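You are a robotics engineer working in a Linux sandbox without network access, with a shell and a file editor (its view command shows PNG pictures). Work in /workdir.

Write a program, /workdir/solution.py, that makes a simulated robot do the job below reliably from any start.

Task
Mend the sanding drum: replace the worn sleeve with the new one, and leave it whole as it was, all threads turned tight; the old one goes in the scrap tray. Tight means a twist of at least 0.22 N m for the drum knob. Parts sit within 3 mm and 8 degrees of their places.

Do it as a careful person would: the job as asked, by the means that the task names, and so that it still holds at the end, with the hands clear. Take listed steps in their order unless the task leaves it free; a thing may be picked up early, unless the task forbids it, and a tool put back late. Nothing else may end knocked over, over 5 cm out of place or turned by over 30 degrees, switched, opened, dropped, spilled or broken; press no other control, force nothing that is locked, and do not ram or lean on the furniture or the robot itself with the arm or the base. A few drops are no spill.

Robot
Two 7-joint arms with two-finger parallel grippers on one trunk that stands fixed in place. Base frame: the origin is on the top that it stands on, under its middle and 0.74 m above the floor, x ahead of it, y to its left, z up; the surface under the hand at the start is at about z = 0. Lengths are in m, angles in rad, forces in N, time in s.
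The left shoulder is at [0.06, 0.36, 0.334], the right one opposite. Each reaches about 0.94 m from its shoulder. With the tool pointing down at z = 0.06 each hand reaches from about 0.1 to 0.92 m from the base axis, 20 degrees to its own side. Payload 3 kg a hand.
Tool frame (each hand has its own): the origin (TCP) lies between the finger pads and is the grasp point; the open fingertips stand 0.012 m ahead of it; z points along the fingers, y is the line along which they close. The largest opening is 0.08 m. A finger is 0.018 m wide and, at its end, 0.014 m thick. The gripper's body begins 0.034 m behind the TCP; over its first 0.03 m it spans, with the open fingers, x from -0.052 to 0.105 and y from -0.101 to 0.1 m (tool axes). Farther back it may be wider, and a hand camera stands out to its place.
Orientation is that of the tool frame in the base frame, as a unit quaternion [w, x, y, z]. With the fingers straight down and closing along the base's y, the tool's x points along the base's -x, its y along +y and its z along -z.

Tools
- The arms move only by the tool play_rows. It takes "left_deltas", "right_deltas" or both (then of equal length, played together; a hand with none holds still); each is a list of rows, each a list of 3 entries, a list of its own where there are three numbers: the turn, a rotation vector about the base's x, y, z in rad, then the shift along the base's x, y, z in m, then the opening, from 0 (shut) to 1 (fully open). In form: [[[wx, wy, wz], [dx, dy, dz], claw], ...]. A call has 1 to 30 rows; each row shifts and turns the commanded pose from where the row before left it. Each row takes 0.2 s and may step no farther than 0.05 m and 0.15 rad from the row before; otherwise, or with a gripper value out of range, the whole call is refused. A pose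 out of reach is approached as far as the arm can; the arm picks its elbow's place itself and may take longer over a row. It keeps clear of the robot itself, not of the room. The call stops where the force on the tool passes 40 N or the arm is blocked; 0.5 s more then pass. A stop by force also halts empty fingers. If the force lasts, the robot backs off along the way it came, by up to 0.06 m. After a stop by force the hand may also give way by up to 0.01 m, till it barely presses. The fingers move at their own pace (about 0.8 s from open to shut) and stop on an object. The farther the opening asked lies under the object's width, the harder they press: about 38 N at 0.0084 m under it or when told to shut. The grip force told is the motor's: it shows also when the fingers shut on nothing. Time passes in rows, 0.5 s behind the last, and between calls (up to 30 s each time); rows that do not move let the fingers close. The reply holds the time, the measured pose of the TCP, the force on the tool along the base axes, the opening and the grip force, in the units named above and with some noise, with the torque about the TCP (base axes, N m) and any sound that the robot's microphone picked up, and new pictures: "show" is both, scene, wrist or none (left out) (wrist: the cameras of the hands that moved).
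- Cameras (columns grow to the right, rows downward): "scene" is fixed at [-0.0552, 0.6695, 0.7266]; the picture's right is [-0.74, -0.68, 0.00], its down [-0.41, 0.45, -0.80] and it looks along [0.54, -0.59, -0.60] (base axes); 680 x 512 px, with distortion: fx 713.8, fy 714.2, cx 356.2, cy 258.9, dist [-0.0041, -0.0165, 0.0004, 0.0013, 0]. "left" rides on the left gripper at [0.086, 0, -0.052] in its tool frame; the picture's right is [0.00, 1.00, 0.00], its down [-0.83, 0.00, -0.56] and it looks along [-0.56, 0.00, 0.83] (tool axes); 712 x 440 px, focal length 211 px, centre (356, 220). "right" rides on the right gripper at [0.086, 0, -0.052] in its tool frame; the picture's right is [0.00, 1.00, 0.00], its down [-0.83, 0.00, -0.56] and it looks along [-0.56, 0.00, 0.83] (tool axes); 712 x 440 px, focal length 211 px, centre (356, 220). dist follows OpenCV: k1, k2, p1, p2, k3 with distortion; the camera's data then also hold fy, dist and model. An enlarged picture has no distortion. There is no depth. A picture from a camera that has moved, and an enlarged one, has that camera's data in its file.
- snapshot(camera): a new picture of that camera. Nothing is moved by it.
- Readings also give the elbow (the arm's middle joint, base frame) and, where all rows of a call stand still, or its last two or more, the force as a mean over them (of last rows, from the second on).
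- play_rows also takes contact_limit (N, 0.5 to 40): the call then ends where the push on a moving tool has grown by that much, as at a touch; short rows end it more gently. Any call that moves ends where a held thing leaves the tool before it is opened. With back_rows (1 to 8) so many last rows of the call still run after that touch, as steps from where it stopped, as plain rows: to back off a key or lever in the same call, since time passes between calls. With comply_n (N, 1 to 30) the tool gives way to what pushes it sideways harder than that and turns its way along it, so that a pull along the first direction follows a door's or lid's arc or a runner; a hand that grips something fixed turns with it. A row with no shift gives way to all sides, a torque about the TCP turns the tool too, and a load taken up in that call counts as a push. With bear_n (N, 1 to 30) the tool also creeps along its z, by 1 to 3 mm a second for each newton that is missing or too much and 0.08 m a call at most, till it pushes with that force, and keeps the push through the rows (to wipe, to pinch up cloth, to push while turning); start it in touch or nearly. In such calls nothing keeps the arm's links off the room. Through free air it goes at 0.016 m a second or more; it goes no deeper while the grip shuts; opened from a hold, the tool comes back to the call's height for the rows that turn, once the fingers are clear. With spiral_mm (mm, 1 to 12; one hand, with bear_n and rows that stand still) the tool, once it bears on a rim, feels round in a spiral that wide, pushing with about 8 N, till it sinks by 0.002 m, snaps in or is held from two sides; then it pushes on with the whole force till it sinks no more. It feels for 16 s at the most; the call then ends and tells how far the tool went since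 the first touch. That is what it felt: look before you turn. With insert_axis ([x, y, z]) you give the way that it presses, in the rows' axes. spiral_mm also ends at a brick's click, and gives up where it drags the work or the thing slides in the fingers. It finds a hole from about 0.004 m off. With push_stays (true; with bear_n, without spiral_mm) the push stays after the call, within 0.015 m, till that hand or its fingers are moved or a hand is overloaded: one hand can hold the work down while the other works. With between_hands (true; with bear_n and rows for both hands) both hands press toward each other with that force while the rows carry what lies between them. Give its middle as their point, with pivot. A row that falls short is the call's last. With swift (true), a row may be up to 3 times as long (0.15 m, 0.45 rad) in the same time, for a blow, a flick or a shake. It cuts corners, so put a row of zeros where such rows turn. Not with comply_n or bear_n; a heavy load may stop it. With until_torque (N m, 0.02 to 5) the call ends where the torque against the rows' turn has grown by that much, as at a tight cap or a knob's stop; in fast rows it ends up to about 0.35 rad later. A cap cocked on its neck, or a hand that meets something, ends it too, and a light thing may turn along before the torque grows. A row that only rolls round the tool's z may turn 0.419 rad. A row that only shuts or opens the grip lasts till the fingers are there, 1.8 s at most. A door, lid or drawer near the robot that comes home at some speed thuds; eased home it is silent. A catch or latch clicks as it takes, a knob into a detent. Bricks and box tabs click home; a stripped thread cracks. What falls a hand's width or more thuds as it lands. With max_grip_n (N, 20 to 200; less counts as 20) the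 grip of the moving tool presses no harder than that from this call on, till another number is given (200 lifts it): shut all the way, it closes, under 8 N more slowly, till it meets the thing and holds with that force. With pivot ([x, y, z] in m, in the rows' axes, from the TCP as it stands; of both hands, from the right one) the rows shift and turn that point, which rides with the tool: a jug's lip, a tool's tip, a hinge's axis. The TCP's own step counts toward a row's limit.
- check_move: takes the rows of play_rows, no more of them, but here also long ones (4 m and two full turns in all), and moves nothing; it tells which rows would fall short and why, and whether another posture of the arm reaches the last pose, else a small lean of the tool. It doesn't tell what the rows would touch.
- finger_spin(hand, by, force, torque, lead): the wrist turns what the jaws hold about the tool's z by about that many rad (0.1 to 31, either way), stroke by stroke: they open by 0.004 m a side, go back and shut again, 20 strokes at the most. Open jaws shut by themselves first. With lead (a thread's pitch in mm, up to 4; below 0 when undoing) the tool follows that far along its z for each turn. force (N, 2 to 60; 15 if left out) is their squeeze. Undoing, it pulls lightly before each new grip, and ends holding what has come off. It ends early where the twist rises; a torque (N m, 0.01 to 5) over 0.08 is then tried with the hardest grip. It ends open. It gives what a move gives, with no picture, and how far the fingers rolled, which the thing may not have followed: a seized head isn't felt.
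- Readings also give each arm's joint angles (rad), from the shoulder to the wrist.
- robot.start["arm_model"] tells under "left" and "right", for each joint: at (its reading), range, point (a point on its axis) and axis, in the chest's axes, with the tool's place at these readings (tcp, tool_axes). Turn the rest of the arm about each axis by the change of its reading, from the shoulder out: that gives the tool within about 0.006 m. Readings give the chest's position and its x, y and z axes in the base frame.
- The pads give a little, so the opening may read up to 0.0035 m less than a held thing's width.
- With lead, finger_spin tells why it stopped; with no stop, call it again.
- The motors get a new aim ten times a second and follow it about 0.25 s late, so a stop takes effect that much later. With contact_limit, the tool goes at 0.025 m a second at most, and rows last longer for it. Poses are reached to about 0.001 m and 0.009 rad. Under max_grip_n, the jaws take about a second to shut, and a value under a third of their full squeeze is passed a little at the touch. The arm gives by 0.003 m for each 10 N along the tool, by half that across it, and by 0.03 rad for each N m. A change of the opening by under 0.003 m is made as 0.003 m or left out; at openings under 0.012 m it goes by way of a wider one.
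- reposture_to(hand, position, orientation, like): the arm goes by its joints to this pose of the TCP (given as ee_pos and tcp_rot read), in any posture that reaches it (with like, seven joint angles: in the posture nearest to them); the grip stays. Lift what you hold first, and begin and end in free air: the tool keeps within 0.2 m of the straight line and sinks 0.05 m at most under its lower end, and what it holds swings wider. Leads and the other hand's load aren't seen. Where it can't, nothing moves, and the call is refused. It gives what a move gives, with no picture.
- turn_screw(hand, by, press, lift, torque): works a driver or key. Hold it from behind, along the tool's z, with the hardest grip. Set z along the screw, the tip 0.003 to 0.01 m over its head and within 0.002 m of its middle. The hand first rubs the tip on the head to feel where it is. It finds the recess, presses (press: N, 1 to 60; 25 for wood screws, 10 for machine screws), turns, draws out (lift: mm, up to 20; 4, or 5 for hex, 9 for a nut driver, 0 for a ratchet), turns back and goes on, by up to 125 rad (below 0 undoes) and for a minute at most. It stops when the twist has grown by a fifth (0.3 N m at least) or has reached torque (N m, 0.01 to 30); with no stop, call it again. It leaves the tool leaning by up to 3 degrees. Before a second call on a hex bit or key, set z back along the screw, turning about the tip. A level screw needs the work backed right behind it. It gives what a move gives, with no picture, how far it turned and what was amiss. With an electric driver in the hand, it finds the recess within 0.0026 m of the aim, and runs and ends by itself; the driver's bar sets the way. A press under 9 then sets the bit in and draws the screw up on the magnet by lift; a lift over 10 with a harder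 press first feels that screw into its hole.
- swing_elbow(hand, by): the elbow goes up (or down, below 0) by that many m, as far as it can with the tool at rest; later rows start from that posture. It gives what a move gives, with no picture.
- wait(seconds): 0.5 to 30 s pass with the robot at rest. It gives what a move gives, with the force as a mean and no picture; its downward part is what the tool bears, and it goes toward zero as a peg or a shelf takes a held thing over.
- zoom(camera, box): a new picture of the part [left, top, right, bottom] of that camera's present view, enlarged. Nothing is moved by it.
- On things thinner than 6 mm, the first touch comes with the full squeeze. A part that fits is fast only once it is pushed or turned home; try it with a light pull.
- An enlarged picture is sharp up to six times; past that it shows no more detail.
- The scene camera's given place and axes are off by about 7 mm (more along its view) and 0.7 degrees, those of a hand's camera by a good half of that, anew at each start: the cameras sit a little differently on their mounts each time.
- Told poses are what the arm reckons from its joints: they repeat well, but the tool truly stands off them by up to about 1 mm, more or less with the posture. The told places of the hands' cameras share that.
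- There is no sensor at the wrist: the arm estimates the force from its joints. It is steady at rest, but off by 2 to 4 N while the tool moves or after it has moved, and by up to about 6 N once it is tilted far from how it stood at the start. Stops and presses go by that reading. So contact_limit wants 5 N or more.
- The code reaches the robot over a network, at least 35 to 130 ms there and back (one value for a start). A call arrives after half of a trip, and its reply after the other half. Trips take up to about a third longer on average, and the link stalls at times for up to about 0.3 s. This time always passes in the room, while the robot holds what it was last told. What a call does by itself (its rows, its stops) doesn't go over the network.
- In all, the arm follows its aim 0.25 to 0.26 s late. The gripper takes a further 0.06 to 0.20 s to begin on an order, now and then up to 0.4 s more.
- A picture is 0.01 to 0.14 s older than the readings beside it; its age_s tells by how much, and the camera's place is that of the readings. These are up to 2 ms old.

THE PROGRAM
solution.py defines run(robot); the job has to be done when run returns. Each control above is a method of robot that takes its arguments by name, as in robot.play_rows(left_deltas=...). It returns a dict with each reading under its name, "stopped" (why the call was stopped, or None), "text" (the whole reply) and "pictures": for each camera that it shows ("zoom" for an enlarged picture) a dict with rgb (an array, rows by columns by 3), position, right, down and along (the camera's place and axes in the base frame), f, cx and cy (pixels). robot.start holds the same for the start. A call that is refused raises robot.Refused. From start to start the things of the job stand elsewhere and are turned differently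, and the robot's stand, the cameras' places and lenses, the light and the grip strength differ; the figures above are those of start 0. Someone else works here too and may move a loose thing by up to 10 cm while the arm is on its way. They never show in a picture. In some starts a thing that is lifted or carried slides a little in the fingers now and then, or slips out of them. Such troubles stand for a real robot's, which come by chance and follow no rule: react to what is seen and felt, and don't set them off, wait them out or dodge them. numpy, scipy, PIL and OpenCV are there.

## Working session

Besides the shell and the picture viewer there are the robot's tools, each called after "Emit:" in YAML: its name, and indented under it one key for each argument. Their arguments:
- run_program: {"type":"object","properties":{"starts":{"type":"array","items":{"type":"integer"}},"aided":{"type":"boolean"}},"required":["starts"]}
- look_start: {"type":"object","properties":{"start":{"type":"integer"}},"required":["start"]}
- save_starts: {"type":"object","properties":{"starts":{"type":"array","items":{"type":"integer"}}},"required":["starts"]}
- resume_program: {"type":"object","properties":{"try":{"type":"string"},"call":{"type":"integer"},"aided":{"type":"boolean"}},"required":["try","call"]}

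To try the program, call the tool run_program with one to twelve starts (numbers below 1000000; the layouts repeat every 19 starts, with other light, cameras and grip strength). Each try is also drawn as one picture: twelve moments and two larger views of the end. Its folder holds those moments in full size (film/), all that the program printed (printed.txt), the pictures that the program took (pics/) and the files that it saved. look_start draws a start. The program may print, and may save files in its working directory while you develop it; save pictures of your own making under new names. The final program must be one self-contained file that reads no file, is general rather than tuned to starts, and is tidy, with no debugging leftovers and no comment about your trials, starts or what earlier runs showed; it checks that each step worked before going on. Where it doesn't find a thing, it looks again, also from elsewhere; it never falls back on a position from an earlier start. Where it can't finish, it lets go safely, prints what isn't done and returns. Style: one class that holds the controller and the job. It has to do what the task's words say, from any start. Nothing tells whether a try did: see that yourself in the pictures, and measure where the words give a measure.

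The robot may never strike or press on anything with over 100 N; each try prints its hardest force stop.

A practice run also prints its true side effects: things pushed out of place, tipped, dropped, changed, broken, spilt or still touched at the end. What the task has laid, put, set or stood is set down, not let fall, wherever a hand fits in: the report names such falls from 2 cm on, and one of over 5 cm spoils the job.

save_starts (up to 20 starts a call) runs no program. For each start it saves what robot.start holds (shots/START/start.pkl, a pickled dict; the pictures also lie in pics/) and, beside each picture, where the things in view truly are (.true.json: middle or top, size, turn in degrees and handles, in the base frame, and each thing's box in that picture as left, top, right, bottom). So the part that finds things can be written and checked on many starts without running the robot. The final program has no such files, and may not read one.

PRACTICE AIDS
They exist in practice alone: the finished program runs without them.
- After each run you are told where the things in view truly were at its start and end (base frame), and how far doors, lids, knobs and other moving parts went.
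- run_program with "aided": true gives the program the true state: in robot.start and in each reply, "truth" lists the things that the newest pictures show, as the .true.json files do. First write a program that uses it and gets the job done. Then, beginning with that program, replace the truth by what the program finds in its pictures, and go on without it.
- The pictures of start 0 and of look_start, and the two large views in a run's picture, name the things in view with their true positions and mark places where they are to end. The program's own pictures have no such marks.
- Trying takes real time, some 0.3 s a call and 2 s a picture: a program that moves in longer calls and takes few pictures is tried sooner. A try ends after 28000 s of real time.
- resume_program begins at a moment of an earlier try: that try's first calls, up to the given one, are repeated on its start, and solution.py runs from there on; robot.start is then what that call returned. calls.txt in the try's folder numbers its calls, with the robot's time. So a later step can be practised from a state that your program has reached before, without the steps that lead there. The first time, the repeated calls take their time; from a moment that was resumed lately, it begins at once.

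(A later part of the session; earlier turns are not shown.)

```bash
cd /workdir && sed -n 800,1160p dev/main.py
```

```text
    def grasps(self, name, leans):
        """Tool poses that take the part, and the part's pose in each with the grasped end up."""
        pose = self.parts[name]
        lying, by_hub = abs(pose[2, 2]) < 0.6, name == KNOB and tilt(pose) > 2
        if abs(pose[2, 2]) < 0.995:
            rolls = turn(np.outer((0, -0.25, 0.25) if lying else [0], pose[:3, 2]))
            turns = np.vstack(rolls[:, None] @ headings(12 if name == KNOB else 2, np.arctan2(pose[1, 2], pose[0, 2])))
        else:
            turns = headings(24, yaw(pose))
        rotations = attitudes(turns, leans)
        tools, holds = [], []
        for end in [pose] if name == KNOB else [pose, pose @ frame(0 * Z, DOWN)]:
            ahead = rotations[by_hub | (rotations[:, :, 2] @ end[:3, 2] < 0.35)]
            tools.append(frame(apply(end, (-Z if by_hub else Z) * PARTS[name].grasp) + Z * 0.005 * lying, ahead))
            tips = apply(tools[-1], HAND[:8, :3])[..., 2].min(axis=1, initial=1)
            tools[-1][:, 2, 3] += np.maximum(pose[2, 3] - self.foot(name, pose) + 0.001 - tips, 0)
            holds.append(np.linalg.inv(tools[-1]) @ end)
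        return np.vstack(tools), np.vstack(holds)

    @staticmethod
    def unsteadiness(name, holds):
        """How likely the part is to shift as the fingers shut: 0 where they meet it squarely."""
        closing = holds[:, 1, :3]
        on_lobes = np.cos(3 * np.arctan2(closing[:, 1], closing[:, 0])) ** 2 * (name == KNOB)
        return 8 * np.abs(closing[:, 2]) + 1.5 * on_lobes

    def spots(self, hand, place):
        """Points to set a part down on, and a price for each."""
        drum = self.drum_axis()
        if place == DRUM:
            return drum[None], np.zeros(1)
        if place == TRAY:
            points = apply(self.fixtures[TRAY], grid((-0.025, 0, 0.025), (-0.012, 0, 0.012), [TRAY_FLOOR]))
            prices = np.zeros(len(points))
        else:
            points = grid(np.arange(0.15, 0.56, 0.03), drum[1] + np.arange(-0.42, 0.43, 0.03), [0])
            reach = {side: np.linalg.norm(points[:, :2] - self.shoulder(side), axis=1) for side in SIDE}
            prices = 5 * np.linalg.norm(points - drum, axis=1) + 15 * np.maximum(points[:, 0] - 0.45, 0)
            prices += 15 * np.maximum(0.35 - np.minimum(*reach.values()), 0)
            prices += BARRED * (self.in_tray(points) | (reach[hand] < 0.34) | (reach[hand] > 0.72))
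        room = self.gaps(hand, points + Z * 0.015).min(axis=0)
        prices += 3 * np.exp((0.03 - room) / 0.025) + BARRED * (room < 0.03)
        best = np.argsort(prices)[:12]
        return points[best], prices[best]

    def entry(self, name, place):
        """Height from which a part is lowered to its place."""
        return STUD_TOP + 0.008 + self.foot(name, np.eye(3)) - PARTS[name].seat if place == DRUM else 0.03

    def placement(self, hand, name, hold, goal, limit=BARRED):
        """The cheapest way to set down a part so held: at its goal, or else nearer upright on the table."""
        best = SimpleNamespace(cost=limit, place=None)
        upright = righting(DOWN @ hold[:3, 2]) @ DOWN @ hold[:3, :3]
        for place in dict.fromkeys([goal, TABLE]):
            if place == DRUM and name != KNOB and hold[2, 2] > -0.8:
                continue
            spots, spot_prices = self.spots(hand, place)
            lies = np.unique(np.outer(PARTS[name].rests, [-1, 1])) if place != DRUM else [0]
            for lie in sorted(lies, key=abs):
                rotation = turn(Y * lie) @ upright
                ends = next(rest for rest, most in PARTS[name].rests if abs(lie) <= most)
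                price = 10 * (place != goal) + 12 * ends * (place == TABLE) + 10 * abs(abs(lie) - ends)
                height = PARTS[name].seat if place == DRUM else self.foot(name, rotation)
                lowest = apply(frame(Z * height, rotation) @ np.linalg.inv(hold), HAND[:, :3])[:, 2] - HAND[:, 3]
                if price + spot_prices.min() < best.cost and lowest.min() + spots[0, 2] > 0:
                    poses = frame((spots + Z * height)[:, None], headings(16) @ rotation).reshape(-1, 4, 4)
                    costs = self.rate_descent(hand, poses @ np.linalg.inv(hold), max(HOVER, self.entry(name, place)))[0]
                    costs += price + np.repeat(spot_prices, 16)
                    if costs.min() < best.cost:
                        best = SimpleNamespace(cost=costs.min(), place=place, pose=poses[costs.argmin()])
        return best

    def plan_carry(self, name, goal):
        """The hand and grasp that suit both taking the part and setting it down; None if there are none."""
        tools, holds = self.grasps(name, np.arange(-1, 1.01, 0.1))
        skew = np.pi - tilt(holds)
        blinding = (name in (WORN, NEW)) & (holds[:, 0, 2] < -0.9)      # a sleeve that points at the camera
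        lift = max(HOVER + 0.04 * self.seated(name), CRUISE - self.parts[name][2, 3])
        least, plan = BARRED, None
        for hand in sorted(SIDE, key=lambda side: side != self.hand):
            costs = self.rate_descent(hand, tools, lift)[0]
            costs += 1.5 * (skew > 0.05) + skew * (8 if name == DISC else 1) + self.unsteadiness(name, holds)
            costs += 0.6 * (hand != self.hand) + 6 * blinding
            tried = set()
            for index in np.argsort(costs):
                kind = tuple(holds[index, :3, 2].round(2))
                if costs[index] < least and kind not in tried:
                    tried.add(kind)
                    way = self.placement(hand, name, holds[index], goal, least - costs[index])
                    if way.place:
                        least, plan = costs[index] + way.cost, (hand, tools[index])
        return plan

    def plan_spin(self, way):
        """The hand and grasp that leave the wrist most room to turn the knob that way."""
        tools, holds = self.grasps(KNOB, [0])
        options = []
        for hand in SIDE:
            costs, joints = self.rate_descent(hand, tools, HOVER)
            wrist = np.mean(self.arms[hand]['range'][6]) + 1.55 * way * SIDE[hand]
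            costs += np.abs(joints[:, 6] - wrist) + 5 * np.maximum(joints[:, 3] - 2.7, 0) + 0.8 * (hand != self.hand)
            costs += 4 * self.unsteadiness(KNOB, holds)
            options.append((costs.min(), hand, tools[costs.argmin()]))
        cost, hand, grasp = min(options, key=first)
        if cost >= BARRED:
            raise RuntimeError('there is no way to reach the knob')
        return hand, grasp

    # ------------------------------------------------------------------ handling

    def take(self, name, hand, grasp):
        """Go down round the part, looking at it over and at the grasp, and shut the fingers."""
        self.use(hand)
        self.grip(OPENING)
        self.travel(raised(grasp, HOVER))
        for _ in range(2):
            before = self.parts[name].copy()
            after = self.see(name)
            swing = angles(after[:3, :3] @ before[:3, :3].T)[2]
            if abs(swing) > 0.55:
                raise RuntimeError(f'the {name} has been turned')
            grasp = frame(after[:3, 3], turn(Z * swing)) @ frame(-before[:3, 3]) @ grasp
            above = raised(grasp, self.tool()[2, 3] - grasp[2, 3])
            if above[2, 3] - grasp[2, 3] > 0.02:
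                self.move(above)
            self.settle(grasp, touch=7)
            if np.linalg.norm(self.tool()[:3, 3] - grasp[:3, 3]) > 0.004:
                raise self.failure(grasp, f'something is in the way to the {name}')
        self.grip(0, max_grip_n=PARTS[name].squeeze)
        if not 0.014 < self.width() < 0.048:
            self.grip(OPENING)
            raise self.failure(grasp, f'the fingers missed the {name}')
        self.held, self.hold = name, np.linalg.inv(self.tool()) @ self.parts.pop(name)
        if name != KNOB and np.linalg.inv(self.hold)[2, 3] < 0:
            self.hold = self.hold @ frame(0 * Z, DOWN)

    def look_at_hold(self):
        """See how the part now sits in the fingers; tells whether it showed."""
        for shift, lean in ((0.003, 0.08), (0.008, 0.3)):
            pose = self.sight(self.held, self.tool() @ self.hold, shift, lean)
            if pose is not None:
                self.hold = np.linalg.inv(self.tool()) @ pose
                return True
        return False

    def look_at_place(self, name, place):
        """See where the drum or the tray stands now."""
        if place == TRAY:
            for aside in (0, 0.16, -0.16):      # the held part may hide what is straight ahead
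                self.go_look(self.fixtures[TRAY][:3, 3], [0.03, aside, 0.25])
                if self.map_fixtures([self.picture()], [TRAY]):
                    return
            raise RuntimeError('the tray is not to be seen')
        if place == DRUM:
            top = DISC if name == KNOB else SPINDLE
            if top not in self.parts:
                self.search(top)
            self.go_look(self.drum_axis() + Z * STUD_TOP, [0.08, 0, 0.095])
            self.see(top)

    def lower(self, name, place, height):
        """Lower the held part by touch until its middle is at that height."""
        if place == DRUM:
            leeway = 0.01 if name == KNOB else 0.003
        else:
            leeway = min(0.004 + 0.002 * self.setbacks, 0.015)

        def short():
            return (self.tool() @ self.hold)[2, 3] - height

        def press(force, beyond):
            return self.move(raised(self.tool(), -short() - beyond), touch=force)

        touched = press(9, 0.006) if place == DRUM else press(6, 0.018)
        if place == DRUM and touched and short() > leeway:
            self.play([(0 * Z, 0 * Z)] * 3, bear_n=10, spiral_mm=4, insert_axis=[0, 0, -1])
            touched = short() < leeway or press(12, 0.006)
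        if not touched or short() > leeway + 0.003:
            raise self.failure(self.tool(), f'the {name} did not come to rest on the {place}')

    def release(self):
        """Open, go up and see where the part was left."""
        name, self.held = self.held, None
        self.parts[name] = self.tool() @ self.hold
        self.grip(OPENING)
        self.move(raised(self.tool(), HOVER))
        self.see(name)

    def put(self, goal):
        """Set the held part down at its goal, or on the table for a better grasp."""
        name = self.held
        way = self.placement(self.hand, name, self.hold, goal)
        if way.place in (DRUM, TRAY):
            self.look_at_place(name, way.place)
            way = self.placement(self.hand, name, self.hold, way.place)
        if way.place is None:
            raise RuntimeError(f'there is no way to set the {name} down')
        above = raised(way.pose, self.entry(name, way.place))
        self.travel(above @ np.linalg.inv(self.hold))
        if not self.look_at_hold() and way.place == DRUM:
            return self.put(TABLE)
        now = self.tool() @ self.hold
        rotation = righting(now[:3, 2]) @ now[:3, :3] if tilt(above) < 0.01 else now[:3, :3]
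        self.settle(frame(above[:3, 3], rotation) @ np.linalg.inv(self.hold))
        self.lower(name, way.place, way.pose[2, 3])
        self.release()
        self.setbacks += way.place != goal and tilt(self.parts[name]) > 1

    def pull_free(self):
        """Ease the knob out of the thread's mouth, where strokes would drag the drum round; tells whether it came."""
        for _ in range(6):
            if not self.move(raised(self.tool(), 0.012), touch=6):
                return True
            self.play([(Z * 0.1, 0 * Z)] * 3, until_torque=0.1)
        return not self.move(raised(self.tool(), 0.012), touch=6)

    def spin_knob(self, way):
        """Take the knob and turn it a run of strokes on (1) or off (-1); tells why the run stopped."""
        self.take(KNOB, *self.plan_spin(way))
        if way < 0 and (self.tool() @ self.hold)[2, 3] > PARTS[KNOB].seat + 0.005 and self.pull_free():
            return ''
        options = {'force': 15, 'torque': TIGHT} if way > 0 else {'force': 40}
        stopped = self.call('finger_spin', hand=self.hand, by=31 * way, lead=PITCH_MM * way, **options)['stopped'] or ''
        if 'still held' not in stopped:
            self.release()
        return stopped

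    # ------------------------------------------------------------------ the job

    def in_tray(self, points):
        local = np.abs(apply(np.linalg.inv(self.fixtures[TRAY]), points))
        return np.all(local[..., :2] < np.divide(FIXTURES[TRAY][:2], 2), axis=-1)

    def arrived(self, name, goal):
        pose = self.parts[name]
        if goal == DRUM:
            leeway = 0.016 if name == KNOB else 0.003
            return tilt(pose) < 0.1 and -0.003 < pose[2, 3] - PARTS[name].seat < leeway
        if goal == TRAY:
            return self.in_tray(apply(pose, self.rims(name) * 0.8)).all() and pose[2, 3] - self.foot(name, pose) < 0.01
        return not self.on_drum(pose)

    def survey(self, hand):
        """Map the table with this hand's camera, find the drum and calibrate the camera on it."""
        self.use(hand)
        views = []
        for y in (0.06, -0.05, -0.16):
            stray = self.random.normal(0, 0.01 * min(self.setbacks, 4), 3) * (X + Y)
            self.travel(frame([0.29, SIDE[hand] * y, 0.27] + stray, DOWN))
            views.append(self.picture())
        ahead = (np.abs(MAP[..., 0] - 0.3) < 0.2) & (np.abs(MAP[..., 1]) < 0.5)
        tints = np.vstack([self.on_map(view, self.tint(view.rgb), 0)[ahead] for view in views])
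        self.wood[hand] = np.nanmedian(tints, axis=0)
        self.map_fixtures(views)
        for name in (LEAFLET, BASE, TRAY):
            if name not in self.fixtures:
                raise RuntimeError(f'the {name} is not to be seen')
        for name in (KNOB, DISC, WORN, SPINDLE):
            self.parts[name] = raised(self.fixtures[BASE], PARTS[name].seat)
        self.search(KNOB)
        self.calibrate()
        return True

    def find(self, name):
        if name not in self.parts:
            self.search(name)
        return True

    def make_room(self, name):
        """For a part that can't be taken: move its nearest loose neighbour away, or look at it anew."""
        middle = self.parts[name][:3, 3]
        gaps = {other: np.linalg.norm(pose[:3, 3] - middle) for other, pose in self.parts.items()
                if other != name and not self.seated(other) and not self.in_tray(pose[:3, 3])}
        for other in sorted(gaps, key=gaps.get):
            plan = gaps[other] < 0.13 and self.plan_carry(other, TABLE)
            if plan:
                return self.take(other, *plan)
        self.search(name)
        raise RuntimeError(f'there is no way to take the {name}')

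    def bring(self, name, goal):
        """Do the next thing that gets the part to its goal; tells whether it is there."""
        if not self.held:
            self.find(name)
            if self.arrived(name, goal):
                return True
            if name == KNOB and self.arrived(KNOB, DRUM):
                self.spin_knob(-1)
            elif plan := self.plan_carry(name, goal):
                self.take(name, *plan)
            else:
                self.make_room(name)
        if self.held:
            self.put(goal if self.held == name else TABLE)
        return False

    def tighten(self):
        """Screw the knob on; it is done when it takes the full twist and sits down on the disc."""
        if not self.bring(KNOB, DRUM) or 'torque asked' not in self.spin_knob(1):
            return False
        if self.parts[KNOB][2, 3] - PARTS[KNOB].seat > 0.003:
            self.spin_knob(-1)
            raise RuntimeError('the knob went tight before it was down')
        return True

    def check_scrap(self):
        """See that the worn sleeve is still in the tray."""
        if not self.held and WORN in self.parts:
            self.look_at_place(WORN, TRAY)
            self.go_look(self.parts[WORN][:3, 3], [0, 0, 0.14])
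            self.see(WORN)
        return self.bring(WORN, TRAY)

    def clear_hands(self):
        """Set down what is still held and take the hand out of the way."""
        if self.held and self.setbacks < 3:
            self.put(TABLE)
        elif self.held:
            self.move(raised(self.tool(), -self.tool()[2, 3]), touch=6)
            self.release()
        self.rest()
        return True

    def persist(self, step):
        """Repeat a step until it tells that it is done; tells whether it got there."""
        self.setbacks, self.failed = 0, {hand: [] for hand in SIDE}
        for _ in range(ROUNDS):
            try:
                if step():
                    return True
            except Exception as error:      # whatever went wrong, the hands must still end up clear
                self.setbacks += 1
                print('Setback:', error)
        return False

    def mend(self):
        steps = [
            ('survey the table with the left hand', partial(self.survey, 'left')),
            ('survey the table with the right hand', partial(self.survey, 'right')),
            ('find the new sleeve', partial(self.find, NEW)),
            ('take off the knob', partial(self.bring, KNOB, TABLE)),
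            ('take off the clamp disc', partial(self.bring, DISC, TABLE)),
            ('put the worn sleeve in the scrap tray', partial(self.bring, WORN, TRAY)),
            ('fit the new sleeve', partial(self.bring, NEW, DRUM)),
            ('fit the clamp disc', partial(self.bring, DISC, DRUM)),
            ('screw the knob tight', self.tighten),
            ('check the scrap tray', self.check_scrap),
        ]
        while steps and self.persist(steps[0][1]):
            steps.pop(0)
        undone = [title for title, _ in steps]
        if not self.persist(self.clear_hands):
            undone.append('take the hands clear')
        print('Not done: ' + '; '.join(undone) if undone else 'The drum is mended.')


def run(robot):
    DrumMender(robot).mend()
```

```bash
cd /workdir && cat dev/tail.py; cat dev/sb.py
```

```text
# ---- development harness
import time as _time, pickle as _pickle, traceback as _tb
import builtins as _b
_seen=set()
def print(*a):
    t=' '.join(map(str,a))[:90]
    if t not in _seen and not t.startswith('Setback'): _seen.add(t); _b.print(t)
class Dev(DrumMender):
    def __init__(s, robot):
        s.log=open('log.txt','w'); s.truth={}; s.k=0; s.nsb=0; s.t0=_time.time()
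        if 'arm_model' not in robot.start: raise SystemExit('no model')
        super().__init__(robot)
    def w(s,*a): s.log.write(f"{s.now['t']:.0f} "+' '.join(str(x) for x in a)+'\n'); s.log.flush()
    def call(s,control,**a):
        try: r=super().call(control,**a)
        except s.robot.Refused as e: s.w('REFUSED',control,str(e)[:200],a if control!='play_rows' else ''); raise
        for t in r.get('truth',[]) or []:
            if 'centre' in t: s.truth[t['name']]=t
        if control not in('zoom','snapshot'):
            h=s.hand; extra=[l[:110] for l in r['text'].split('\n') if not l.startswith(('left_','right_','chest','t:','truth','head pan')) and 'joints allow' not in l]
            o={k:v for k,v in a.items() if k in('contact_limit','spiral_mm','by','max_grip_n')}
            s.w('  c',control[:6],h[0],o or '',np.round(s.now[h+'_ee_pos'],4).tolist(),'w',s.width(),'F',s.now[h+'_force'],'q',np.round(s.now[h+'_joint angles'],2).tolist(),extra or '')
        return r
    def fit(s,view,name,guess,shift,lean):
        r=super().fit(view,name,guess,shift,lean); s.view=view
        if r[0]>=s.best[0]: s.best=r
        return r
    def best_fit(s,name,guesses,shift,lean):
        s.best=(-1,None); s.view=None; p=super().best_fit(name,guesses,shift,lean); s.k+=1; sc,q=s.best
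        t=s.truth.get({KNOB:'drum knob',SPINDLE:'sanding drum'}.get(name,name)); e=''
        if t and q is not None: e=f"err {(s.tool()[:3,:3].T@((q[:3,3]-t['centre'])*([1,1,0] if name==SPINDLE else 1))*1000).round(1)} truetilt {t['tilt']}"
        s.w('sight',s.k,name,'held' if s.held==name else '',len(guesses),f'{sc:.2f}','FAIL' if sc<=LIKELY else '',None if q is None else (q[:3,3].round(4).tolist(),round(float(np.degrees(tilt(q))),1)),'d',None if q is None else ((q[:3,3]-guesses[0][:3,3])*1000).round(1),e)
        if s.view is not None:
            im=np.clip(s.view.rgb[...,::-1],0,255).astype(np.uint8).copy()
            if sc<0.62 or len(guesses)>2: _pickle.dump(dict(rgb=cv2.imencode('.png',im)[1],lens=s.view.lens,eye=s.view.eye,name=name,guesses=guesses,wood=s.wood[s.hand],truth=t,shift=shift,lean=lean),open(f's{s.k:03d}.pkl','wb'))
            P,_=s.outline(name,apply(np.linalg.inv(q),s.view.eye))
            for u in s.project(s.view,apply(q,P)): cv2.circle(im,tuple(np.clip(u,-99,999).round().astype(int).tolist()),1,(0,255,0),-1)
            cv2.putText(im,f'{s.k} {name} {sc:.2f}',(4,16),0,0.55,(0,255,255),1); cv2.imwrite(f's{s.k:03d}.jpg',im)
        return p
    def map_fixtures(s,views,names=FIXTURES):
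        r=super().map_fixtures(views,names); s.w('map',[(n,s.fixtures[n][:2,3].round(3).tolist(),int(np.degrees(yaw(s.fixtures[n])))) for n in r],'missed',[n for n in names if n not in r]); return r
    def settle(s,goal,touch=None):
        r=super().settle(goal,touch); m=np.linalg.inv(goal)@s.tool(); s.w('  settled',(m[:3,3]*1000).round(1),(angles(m[:3,:3])*1000).round(0),r); return r
    def calibrate(s):
        super().calibrate(); m=s.mount[s.hand]; s.w('cal',s.hand,((apply(m,s.camera[s.hand].eye)-s.camera[s.hand].eye)*1000).round(1),(angles(m[:3,:3])*1000).round(1))
    def take(s,name,hand,grasp):
        s.w('TAKE',name,hand,grasp[:3,3].round(3),'lean',round(float(np.pi-tilt(grasp)),2),'yaw',round(float(yaw(grasp)),2)); super().take(name,hand,grasp)
    def lower(s,name,place,height):
        s.w('LOWER',name,place,(s.tool()@s.hold)[:3,3].round(4),'hold',(s.hold[:3,3]*1000).round(1),s.hold[:3,2].round(2))
        try: super().lower(name,place,height)
        finally: s.w('lowered short',round(((s.tool()@s.hold)[2,3]-height)*1000,1))
    def persist(s,step):
        def wrapped():
            try: return step()
            except Exception as e:
                s.w('SETBACK',repr(e)[:150],s.nsb)
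                if s.setbacks<3: _pickle.dump({k:({a:b for a,b in v.items() if a not in('pictures','truth')} if k=='now' else v) for k,v in s.__dict__.items() if k in('now','fixtures','parts','hand','held','hold','mount','wood','failed','claw','setbacks','fallen')},open(f'state{s.nsb}.pkl','wb'))
                s.nsb+=1; raise
        s.w('STEP',getattr(step,'func',step).__name__,getattr(step,'args',''),f'real {_time.time()-s.t0:.0f}'); return super().persist(wrapped)
class Drop(Dev):
    RATE=0.5
    def take(s,name,hand,grasp):
        super().take(name,hand,grasp)
        if not hasattr(s,'rng'): s.rng=np.random.default_rng(int(s.robot.start['pictures']['scene']['rgb'].sum())); s.count={}
        s.due=None
    def put(s,goal):
        key=(s.held,goal); n=s.count.get(key,0); s.count[key]=n+1
        s.due=None
        if n<2 and s.rng.random()<s.RATE/(1+2*n):
            if s.rng.random()<0.65:
                h=min(s.rng.uniform(0.035,0.13),0.28-s.tool()[2,3]); s.move(raised(s.tool(),h)); s.let_go()
            s.due=int(s.rng.integers(1,3))
        try: return super().put(goal)
        finally: s.due=None
    def follow(s,path,joints):
        super().follow(path,joints)
        if getattr(s,'due',None) and s.held:
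            s.due-=1
            if not s.due: s.let_go()
    def let_go(s):
        name,s.held=s.held,None; s.fallen=name; s.due=None; s.w('DROP',name,s.tool()[:3,3].round(3))
        s.claw[s.hand]=(s.width()+0.012)/0.08; d=s.rng.normal(0,0.004,3)*(X+Y)
        s.play([(0*Z,d)]*3); s.grip(OPENING); raise RuntimeError(f'test drop {name}')
def run(robot):
    (Drop if DROPS else Dev)(robot).mend()
DROPS=False
import sys,glob,re
S={'the ':'','was not where it was expected':'notwhere','something is in the way to':'blocked','slipped out of fingers':'SLIP','test drop':'DROP','clamp ':'',' sleeve':'','there is ':'','is nowhere to be seen':'NOWHERE'}
for d in sorted(glob.glob(f'runs/{sys.argv[1]}*')):
    o=[]
    for l in open(d+'/log.txt'):
        m=re.search(r"SETBACK \w+\(.(.*).\) (\d+)",l)
        if m:
            t=m[1]
            for a,b in S.items(): t=t.replace(a,b)
            o.append(f'{m[2]}:{t[:40]}')
    print(d[5:],'; '.join(o))
```

Emit:
run_program:
  starts: [3116,3158,3177,3196,3166,3185,3161,3180,3156,3160,3165,3172]

```text
start 3116: the program ran to its end; ended at 750 s after 343 calls; force stops 0; side effects: none; picture: runs/044_start3116/film.png
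truly, at the start (base frame, m): sanding drum middle [0.337, 0.106, 0.075], turned -105.0 degrees; new sleeve middle [0.43, 0.374, 0.047], turned -113.0 degrees; clamp disc middle [0.337, 0.106, 0.132], turned -105.0 degrees; drum knob middle [0.337, 0.106, 0.154], turned -105.0 degrees; worn sleeve middle [0.337, 0.106, 0.09], turned -105.0 degrees; scrap tray top [0.329, -0.14, 0.004], turned 90.0 degrees; leaflet middle [0.571, -0.002, 0.133], turned -98.0 degrees; scrap tray middle [0.329, -0.14, 0.018], turned -90.0 degrees; spares board middle [0.343, 0.373, 0.012], turned -116.0 degrees
truly, at the end (base frame, m): sanding drum middle [0.335, 0.101, 0.075], turned -105.0 degrees; new sleeve middle [0.335, 0.101, 0.09], turned -159.0 degrees; clamp disc middle [0.334, 0.101, 0.132], turned -179.0 degrees; drum knob middle [0.335, 0.101, 0.154], turned -170.0 degrees; worn sleeve middle [0.332, -0.141, 0.042], turned -59.0 degrees; scrap tray top [0.329, -0.14, 0.004], turned 90.0 degrees; spares board middle [0.343, 0.373, 0.012], turned -116.0 degrees
The drum is mended.

start 3158: the program ran to its end; ended at 855 s after 416 calls; force stops 0; side effects: none; picture: runs/044_start3158/film.png
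truly, at the start (base frame, m): sanding drum middle [0.274, 0.143, 0.075], turned -139.0 degrees; new sleeve middle [0.366, 0.205, 0.021], turned 34.0 degrees; clamp disc middle [0.274, 0.143, 0.132], turned -139.0 degrees; drum knob middle [0.274, 0.143, 0.154], turned -139.0 degrees; worn sleeve middle [0.274, 0.143, 0.09], turned -139.0 degrees; scrap tray top [0.353, -0.139, 0.004], turned 68.0 degrees; spares board middle [0.332, 0.362, 0.012], turned -80.0 degrees; leaflet middle [0.575, 0.018, 0.133], turned -86.0 degrees; scrap tray middle [0.353, -0.139, 0.018], turned -112.0 degrees
truly, at the end (base frame, m): sanding drum middle [0.268, 0.139, 0.075], turned -137.0 degrees; new sleeve middle [0.267, 0.14, 0.09], turned 110.0 degrees; clamp disc middle [0.267, 0.14, 0.132], turned -151.0 degrees; drum knob middle [0.268, 0.139, 0.154], turned 126.0 degrees; worn sleeve middle [0.357, -0.14, 0.042], turned -154.0 degrees; scrap tray top [0.353, -0.139, 0.004], turned 68.0 degrees; spares board middle [0.332, 0.362, 0.012], turned -80.0 degrees
The drum is mended.

start 3177: the program ran to its end; ended at 857 s after 401 calls; force stops 0; side effects: none; picture: runs/044_start3177/film.png
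truly, at the start (base frame, m): sanding drum middle [0.274, 0.143, 0.075], turned -139.0 degrees; new sleeve middle [0.366, 0.205, 0.021], turned 34.0 degrees; clamp disc middle [0.274, 0.143, 0.132], turned -139.0 degrees; drum knob middle [0.274, 0.143, 0.154], turned -139.0 degrees; worn sleeve middle [0.274, 0.143, 0.09], turned -139.0 degrees; scrap tray top [0.353, -0.139, 0.004], turned 68.0 degrees; leaflet middle [0.575, 0.018, 0.133], turned -86.0 degrees; scrap tray middle [0.353, -0.139, 0.018], turned -112.0 degrees; spares board middle [0.332, 0.362, 0.012], turned -80.0 degrees
truly, at the end (base frame, m): sanding drum middle [0.271, 0.139, 0.075], turned -138.0 degrees; new sleeve middle [0.271, 0.139, 0.09], turned 113.0 degrees; clamp disc middle [0.271, 0.139, 0.132], turned -178.0 degrees; drum knob middle [0.271, 0.139, 0.154], turned 66.0 degrees; worn sleeve middle [0.353, -0.139, 0.042], turned -148.0 degrees; scrap tray top [0.353, -0.139, 0.004], turned 68.0 degrees; spares board middle [0.332, 0.362, 0.012], turned -80.0 degrees
The drum is mended.

start 3196: the program ran to its end; ended at 854 s after 436 calls; force stops 0; side effects: none; picture: runs/044_start3196/film.png
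truly, at the start (base frame, m): sanding drum middle [0.274, 0.143, 0.075], turned -139.0 degrees; new sleeve middle [0.366, 0.205, 0.021], turned 34.0 degrees; clamp disc middle [0.274, 0.143, 0.132], turned -139.0 degrees; drum knob middle [0.274, 0.143, 0.154], turned -139.0 degrees; worn sleeve middle [0.274, 0.143, 0.09], turned -139.0 degrees; scrap tray top [0.353, -0.139, 0.004], turned 68.0 degrees; leaflet middle [0.575, 0.018, 0.133], turned -86.0 degrees; scrap tray middle [0.353, -0.139, 0.018], turned -112.0 degrees; spares board middle [0.332, 0.362, 0.012], turned -80.0 degrees
truly, at the end (base frame, m): sanding drum middle [0.271, 0.14, 0.075], turned -138.0 degrees; new sleeve middle [0.271, 0.14, 0.09], turned 96.0 degrees; clamp disc middle [0.271, 0.14, 0.132], turned 167.0 degrees; drum knob middle [0.271, 0.14, 0.154], turned -2.0 degrees; worn sleeve middle [0.352, -0.14, 0.042], turned -157.0 degrees; scrap tray top [0.353, -0.139, 0.004], turned 68.0 degrees; spares board middle [0.332, 0.362, 0.012], turned -80.0 degrees
The drum is mended.

start 3166: the program ran to its end; ended at 821 s after 388 calls; force stops 0; side effects: none; picture: runs/044_start3166/film.png
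truly, at the start (base frame, m): sanding drum middle [0.235, 0.035, 0.075], turned -73.0 degrees; new sleeve middle [0.341, 0.091, 0.021], turned -127.0 degrees; clamp disc middle [0.235, 0.035, 0.132], turned -73.0 degrees; drum knob middle [0.235, 0.035, 0.154], turned -73.0 degrees; worn sleeve middle [0.235, 0.035, 0.09], turned -73.0 degrees; scrap tray top [0.333, -0.227, 0.004], turned 103.0 degrees; leaflet middle [0.535, 0.069, 0.133], turned -92.0 degrees; scrap tray middle [0.333, -0.227, 0.018], turned -77.0 degrees; spares board middle [0.299, 0.284, 0.012], turned -96.0 degrees
truly, at the end (base frame, m): sanding drum middle [0.234, 0.033, 0.075], turned -73.0 degrees; new sleeve middle [0.234, 0.033, 0.09], turned 119.0 degrees; clamp disc middle [0.234, 0.033, 0.132], turned -7.0 degrees; drum knob middle [0.234, 0.033, 0.154], turned -1.0 degrees; worn sleeve middle [0.333, -0.228, 0.042], turned -65.0 degrees; scrap tray top [0.333, -0.227, 0.004], turned 103.0 degrees; spares board middle [0.299, 0.284, 0.012], turned -96.0 degrees
The drum is mended.

start 3185: the program ran to its end; ended at 1038 s after 544 calls; force stops 0; side effects: none; picture: runs/044_start3185/film.png
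truly, at the start (base frame, m): sanding drum middle [0.235, 0.035, 0.075], turned -73.0 degrees; new sleeve middle [0.341, 0.09, 0.021], turned -127.0 degrees; clamp disc middle [0.235, 0.035, 0.132], turned -73.0 degrees; drum knob middle [0.235, 0.035, 0.154], turned -73.0 degrees; worn sleeve middle [0.235, 0.035, 0.09], turned -73.0 degrees; scrap tray top [0.333, -0.227, 0.004], turned 103.0 degrees; scrap tray middle [0.333, -0.227, 0.018], turned -77.0 degrees; leaflet middle [0.535, 0.068, 0.133], turned -92.0 degrees; spares board middle [0.299, 0.284, 0.012], turned -96.0 degrees
truly, at the end (base frame, m): sanding drum middle [0.233, 0.035, 0.075], turned -73.0 degrees; new sleeve middle [0.233, 0.035, 0.09], turned -153.0 degrees; clamp disc middle [0.233, 0.035, 0.132], turned -112.0 degrees; drum knob middle [0.233, 0.035, 0.154], turned -51.0 degrees; worn sleeve middle [0.332, -0.228, 0.042], turned -46.0 degrees; scrap tray top [0.333, -0.228, 0.004], turned 103.0 degrees; spares board middle [0.299, 0.284, 0.012], turned -96.0 degrees
The drum is mended.

start 3161: the program ran to its end; ended at 798 s after 364 calls; force stops 0; side effects: none; picture: runs/044_start3161/film.png
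truly, at the start (base frame, m): sanding drum middle [0.274, 0.002, 0.075], turned -114.0 degrees; new sleeve middle [0.314, 0.285, 0.047], turned -149.0 degrees; clamp disc middle [0.274, 0.002, 0.132], turned -114.0 degrees; drum knob middle [0.274, 0.002, 0.154], turned -114.0 degrees; worn sleeve middle [0.274, 0.002, 0.09], turned -114.0 degrees; scrap tray top [0.266, -0.315, 0.004], turned 85.0 degrees; leaflet middle [0.535, -0.031, 0.133], turned -90.0 degrees; scrap tray middle [0.266, -0.315, 0.018], turned -95.0 degrees; spares board middle [0.253, 0.264, 0.012], turned -92.0 degrees
truly, at the end (base frame, m): sanding drum middle [0.272, -0.003, 0.075], turned -115.0 degrees; new sleeve middle [0.272, -0.003, 0.09], turned 157.0 degrees; clamp disc middle [0.272, -0.003, 0.132], turned -173.0 degrees; drum knob middle [0.272, -0.003, 0.154], turned 112.0 degrees; worn sleeve middle [0.271, -0.318, 0.042], turned -89.0 degrees; scrap tray top [0.266, -0.315, 0.004], turned 85.0 degrees; scrap tray middle [0.266, -0.315, 0.018], turned -95.0 degrees
The drum is mended.

start 3180: the program ran to its end; ended at 789 s after 367 calls; force stops 0; side effects: none; picture: runs/044_start3180/film.png
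truly, at the start (base frame, m): sanding drum middle [0.274, 0.002, 0.075], turned -114.0 degrees; new sleeve middle [0.314, 0.285, 0.047], turned -149.0 degrees; clamp disc middle [0.274, 0.002, 0.132], turned -114.0 degrees; drum knob middle [0.274, 0.002, 0.154], turned -114.0 degrees; worn sleeve middle [0.274, 0.002, 0.09], turned -114.0 degrees; scrap tray top [0.266, -0.315, 0.004], turned 85.0 degrees; leaflet middle [0.535, -0.031, 0.133], turned -90.0 degrees; scrap tray middle [0.266, -0.315, 0.018], turned -95.0 degrees; spares board middle [0.253, 0.264, 0.012], turned -92.0 degrees
truly, at the end (base frame, m): sanding drum middle [0.273, -0.002, 0.075], turned -113.0 degrees; new sleeve middle [0.273, -0.002, 0.09], turned 25.0 degrees; clamp disc middle [0.273, -0.002, 0.132], turned -119.0 degrees; drum knob middle [0.273, -0.002, 0.154], turned 150.0 degrees; worn sleeve middle [0.272, -0.317, 0.042], turned -75.0 degrees; scrap tray top [0.266, -0.315, 0.004], turned 85.0 degrees; scrap tray middle [0.266, -0.315, 0.018], turned -95.0 degrees
The drum is mended.

start 3156: the program ran to its end; ended at 810 s after 386 calls; force stops 0; side effects: none; picture: runs/044_start3156/film.png
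truly, at the start (base frame, m): sanding drum middle [0.261, -0.011, 0.075], turned -113.0 degrees; new sleeve middle [0.427, 0.171, 0.021], turned -87.0 degrees; clamp disc middle [0.261, -0.011, 0.132], turned -113.0 degrees; drum knob middle [0.261, -0.011, 0.154], turned -113.0 degrees; worn sleeve middle [0.261, -0.011, 0.09], turned -113.0 degrees; scrap tray top [0.319, -0.254, 0.004], turned 97.0 degrees; leaflet middle [0.551, -0.088, 0.133], turned -88.0 degrees; scrap tray middle [0.319, -0.254, 0.018], turned -83.0 degrees; spares board middle [0.276, 0.224, 0.012], turned -83.0 degrees
truly, at the end (base frame, m): sanding drum middle [0.26, -0.011, 0.075], turned -113.0 degrees; clamp disc middle [0.26, -0.011, 0.132], turned 98.0 degrees; drum knob middle [0.26, -0.011, 0.154], turned -108.0 degrees; worn sleeve middle [0.321, -0.257, 0.042], turned 168.0 degrees; scrap tray top [0.32, -0.255, 0.004], turned 97.0 degrees
The drum is mended.

start 3160: the program ran to its end; ended at 861 s after 401 calls; force stops 0; side effects: none; picture: runs/044_start3160/film.png
truly, at the start (base frame, m): sanding drum middle [0.273, -0.043, 0.075], turned -135.0 degrees; new sleeve middle [0.483, 0.25, 0.021], turned 98.0 degrees; clamp disc middle [0.273, -0.043, 0.132], turned -135.0 degrees; drum knob middle [0.273, -0.043, 0.154], turned -135.0 degrees; worn sleeve middle [0.273, -0.043, 0.09], turned -135.0 degrees; scrap tray top [0.354, -0.359, 0.004], turned 84.0 degrees; spares board middle [0.344, 0.208, 0.012], turned -82.0 degrees; leaflet middle [0.6, -0.196, 0.133], turned -87.0 degrees; scrap tray middle [0.354, -0.359, 0.018], turned -96.0 degrees
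truly, at the end (base frame, m): sanding drum middle [0.272, -0.041, 0.075], turned -135.0 degrees; new sleeve middle [0.272, -0.042, 0.09], turned -27.0 degrees; clamp disc middle [0.272, -0.041, 0.132], turned -98.0 degrees; drum knob middle [0.272, -0.041, 0.154], turned 66.0 degrees; worn sleeve middle [0.356, -0.356, 0.042], turned 76.0 degrees; scrap tray top [0.355, -0.36, 0.004], turned 84.0 degrees; scrap tray middle [0.355, -0.36, 0.018], turned -96.0 degrees
The drum is mended.

start 3165: the program ran to its end; ended at 837 s after 393 calls; force stops 0; side effects: none; picture: runs/044_start3165/film.png
truly, at the start (base frame, m): sanding drum middle [0.369, -0.077, 0.075], turned -58.0 degrees; new sleeve middle [0.366, 0.094, 0.021], turned -157.0 degrees; clamp disc middle [0.369, -0.077, 0.132], turned -58.0 degrees; drum knob middle [0.369, -0.077, 0.154], turned -58.0 degrees; worn sleeve middle [0.369, -0.077, 0.09], turned -58.0 degrees; scrap tray top [0.296, -0.313, 0.004], turned 78.0 degrees; scrap tray middle [0.296, -0.313, 0.018], turned -102.0 degrees; leaflet middle [0.6, -0.007, 0.133], turned -90.0 degrees; spares board middle [0.301, 0.242, 0.012], turned -111.0 degrees
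truly, at the end (base frame, m): sanding drum middle [0.368, -0.079, 0.075], turned -58.0 degrees; new sleeve middle [0.368, -0.078, 0.09], turned -176.0 degrees; clamp disc middle [0.367, -0.079, 0.132], turned 31.0 degrees; drum knob middle [0.368, -0.079, 0.154], turned -24.0 degrees; worn sleeve middle [0.297, -0.312, 0.042], turned -58.0 degrees; scrap tray top [0.296, -0.313, 0.004], turned 78.0 degrees; scrap tray middle [0.296, -0.313, 0.018], turned -102.0 degrees
The drum is mended.

start 3172: the program ran to its end; ended at 822 s after 392 calls; force stops 0; side effects: none; picture: runs/044_start3172/film.png
truly, at the start (base frame, m): sanding drum middle [0.423, 0.055, 0.075], turned -65.0 degrees; new sleeve middle [0.359, 0.174, 0.021], turned -176.0 degrees; clamp disc middle [0.423, 0.055, 0.132], turned -65.0 degrees; drum knob middle [0.423, 0.055, 0.154], turned -65.0 degrees; worn sleeve middle [0.423, 0.055, 0.09], turned -65.0 degrees; scrap tray top [0.369, -0.168, 0.004], turned 103.0 degrees; spares board middle [0.35, 0.319, 0.012], turned -88.0 degrees; leaflet middle [0.636, 0.119, 0.133], turned -94.0 degrees; scrap tray middle [0.369, -0.168, 0.018], turned -77.0 degrees
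truly, at the end (base frame, m): sanding drum middle [0.422, 0.055, 0.075], turned -65.0 degrees; new sleeve middle [0.422, 0.055, 0.09], turned 94.0 degrees; worn sleeve middle [0.372, -0.169, 0.042], turned 158.0 degrees; scrap tray top [0.37, -0.169, 0.004], turned 103.0 degrees; spares board middle [0.35, 0.319, 0.012], turned -88.0 degrees
The drum is mended.
```

```bash
cd /workdir && python3 dev/sb.py 044; ls runs/044_start3172; cat runs/044_start3172/printed.txt
```

```text
044_start3116 
044_start3156 
044_start3158 
044_start3160 
044_start3161 
044_start3165 
044_start3166 
044_start3172 
044_start3177 0:knob SLIP
044_start3180 
044_start3185 0:worn SLIP; 1:new did not come to rest on table; 2:new did not come to rest on table; 3:new did not come to rest on table; 4:new did not come to rest on table; 5:new did not come to rest on table; 6:new did not come to rest on table; 7:new did not come to rest on table
044_start3196 0:worn SLIP
calls.txt
film
film.png
log.txt
pics
printed.txt
s001.jpg
s002.jpg
s003.jpg
s004.jpg
s005.jpg
s006.jpg
s007.jpg
s008.jpg
s009.jpg
s010.jpg
s011.jpg
s012.jpg
s013.jpg
s014.jpg
s015.jpg
s016.jpg
s017.jpg
s018.jpg
s019.jpg
s019.pkl
s020.jpg
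s021.jpg
s022.jpg
s023.jpg
s024.jpg
s025.jpg
s026.jpg
s027.jpg
s028.jpg
s029.jpg
s030.jpg
s031.jpg
s032.jpg
s033.jpg
s034.jpg
s035.jpg
s036.jpg
s037.jpg
s038.jpg
s039.jpg
s040.jpg
s041.jpg
s042.jpg
s043.jpg
s044.jpg
s045.jpg
s046.jpg
s047.jpg
s048.jpg
s049.jpg
s050.jpg
s051.jpg
s052.jpg
s053.jpg
s054.jpg
s055.jpg
s056.jpg
s057.jpg
s058.jpg
s059.jpg
s060.jpg
s061.jpg
s062.jpg
s063.jpg
s064.jpg
solution.py
The drum is mended.
```

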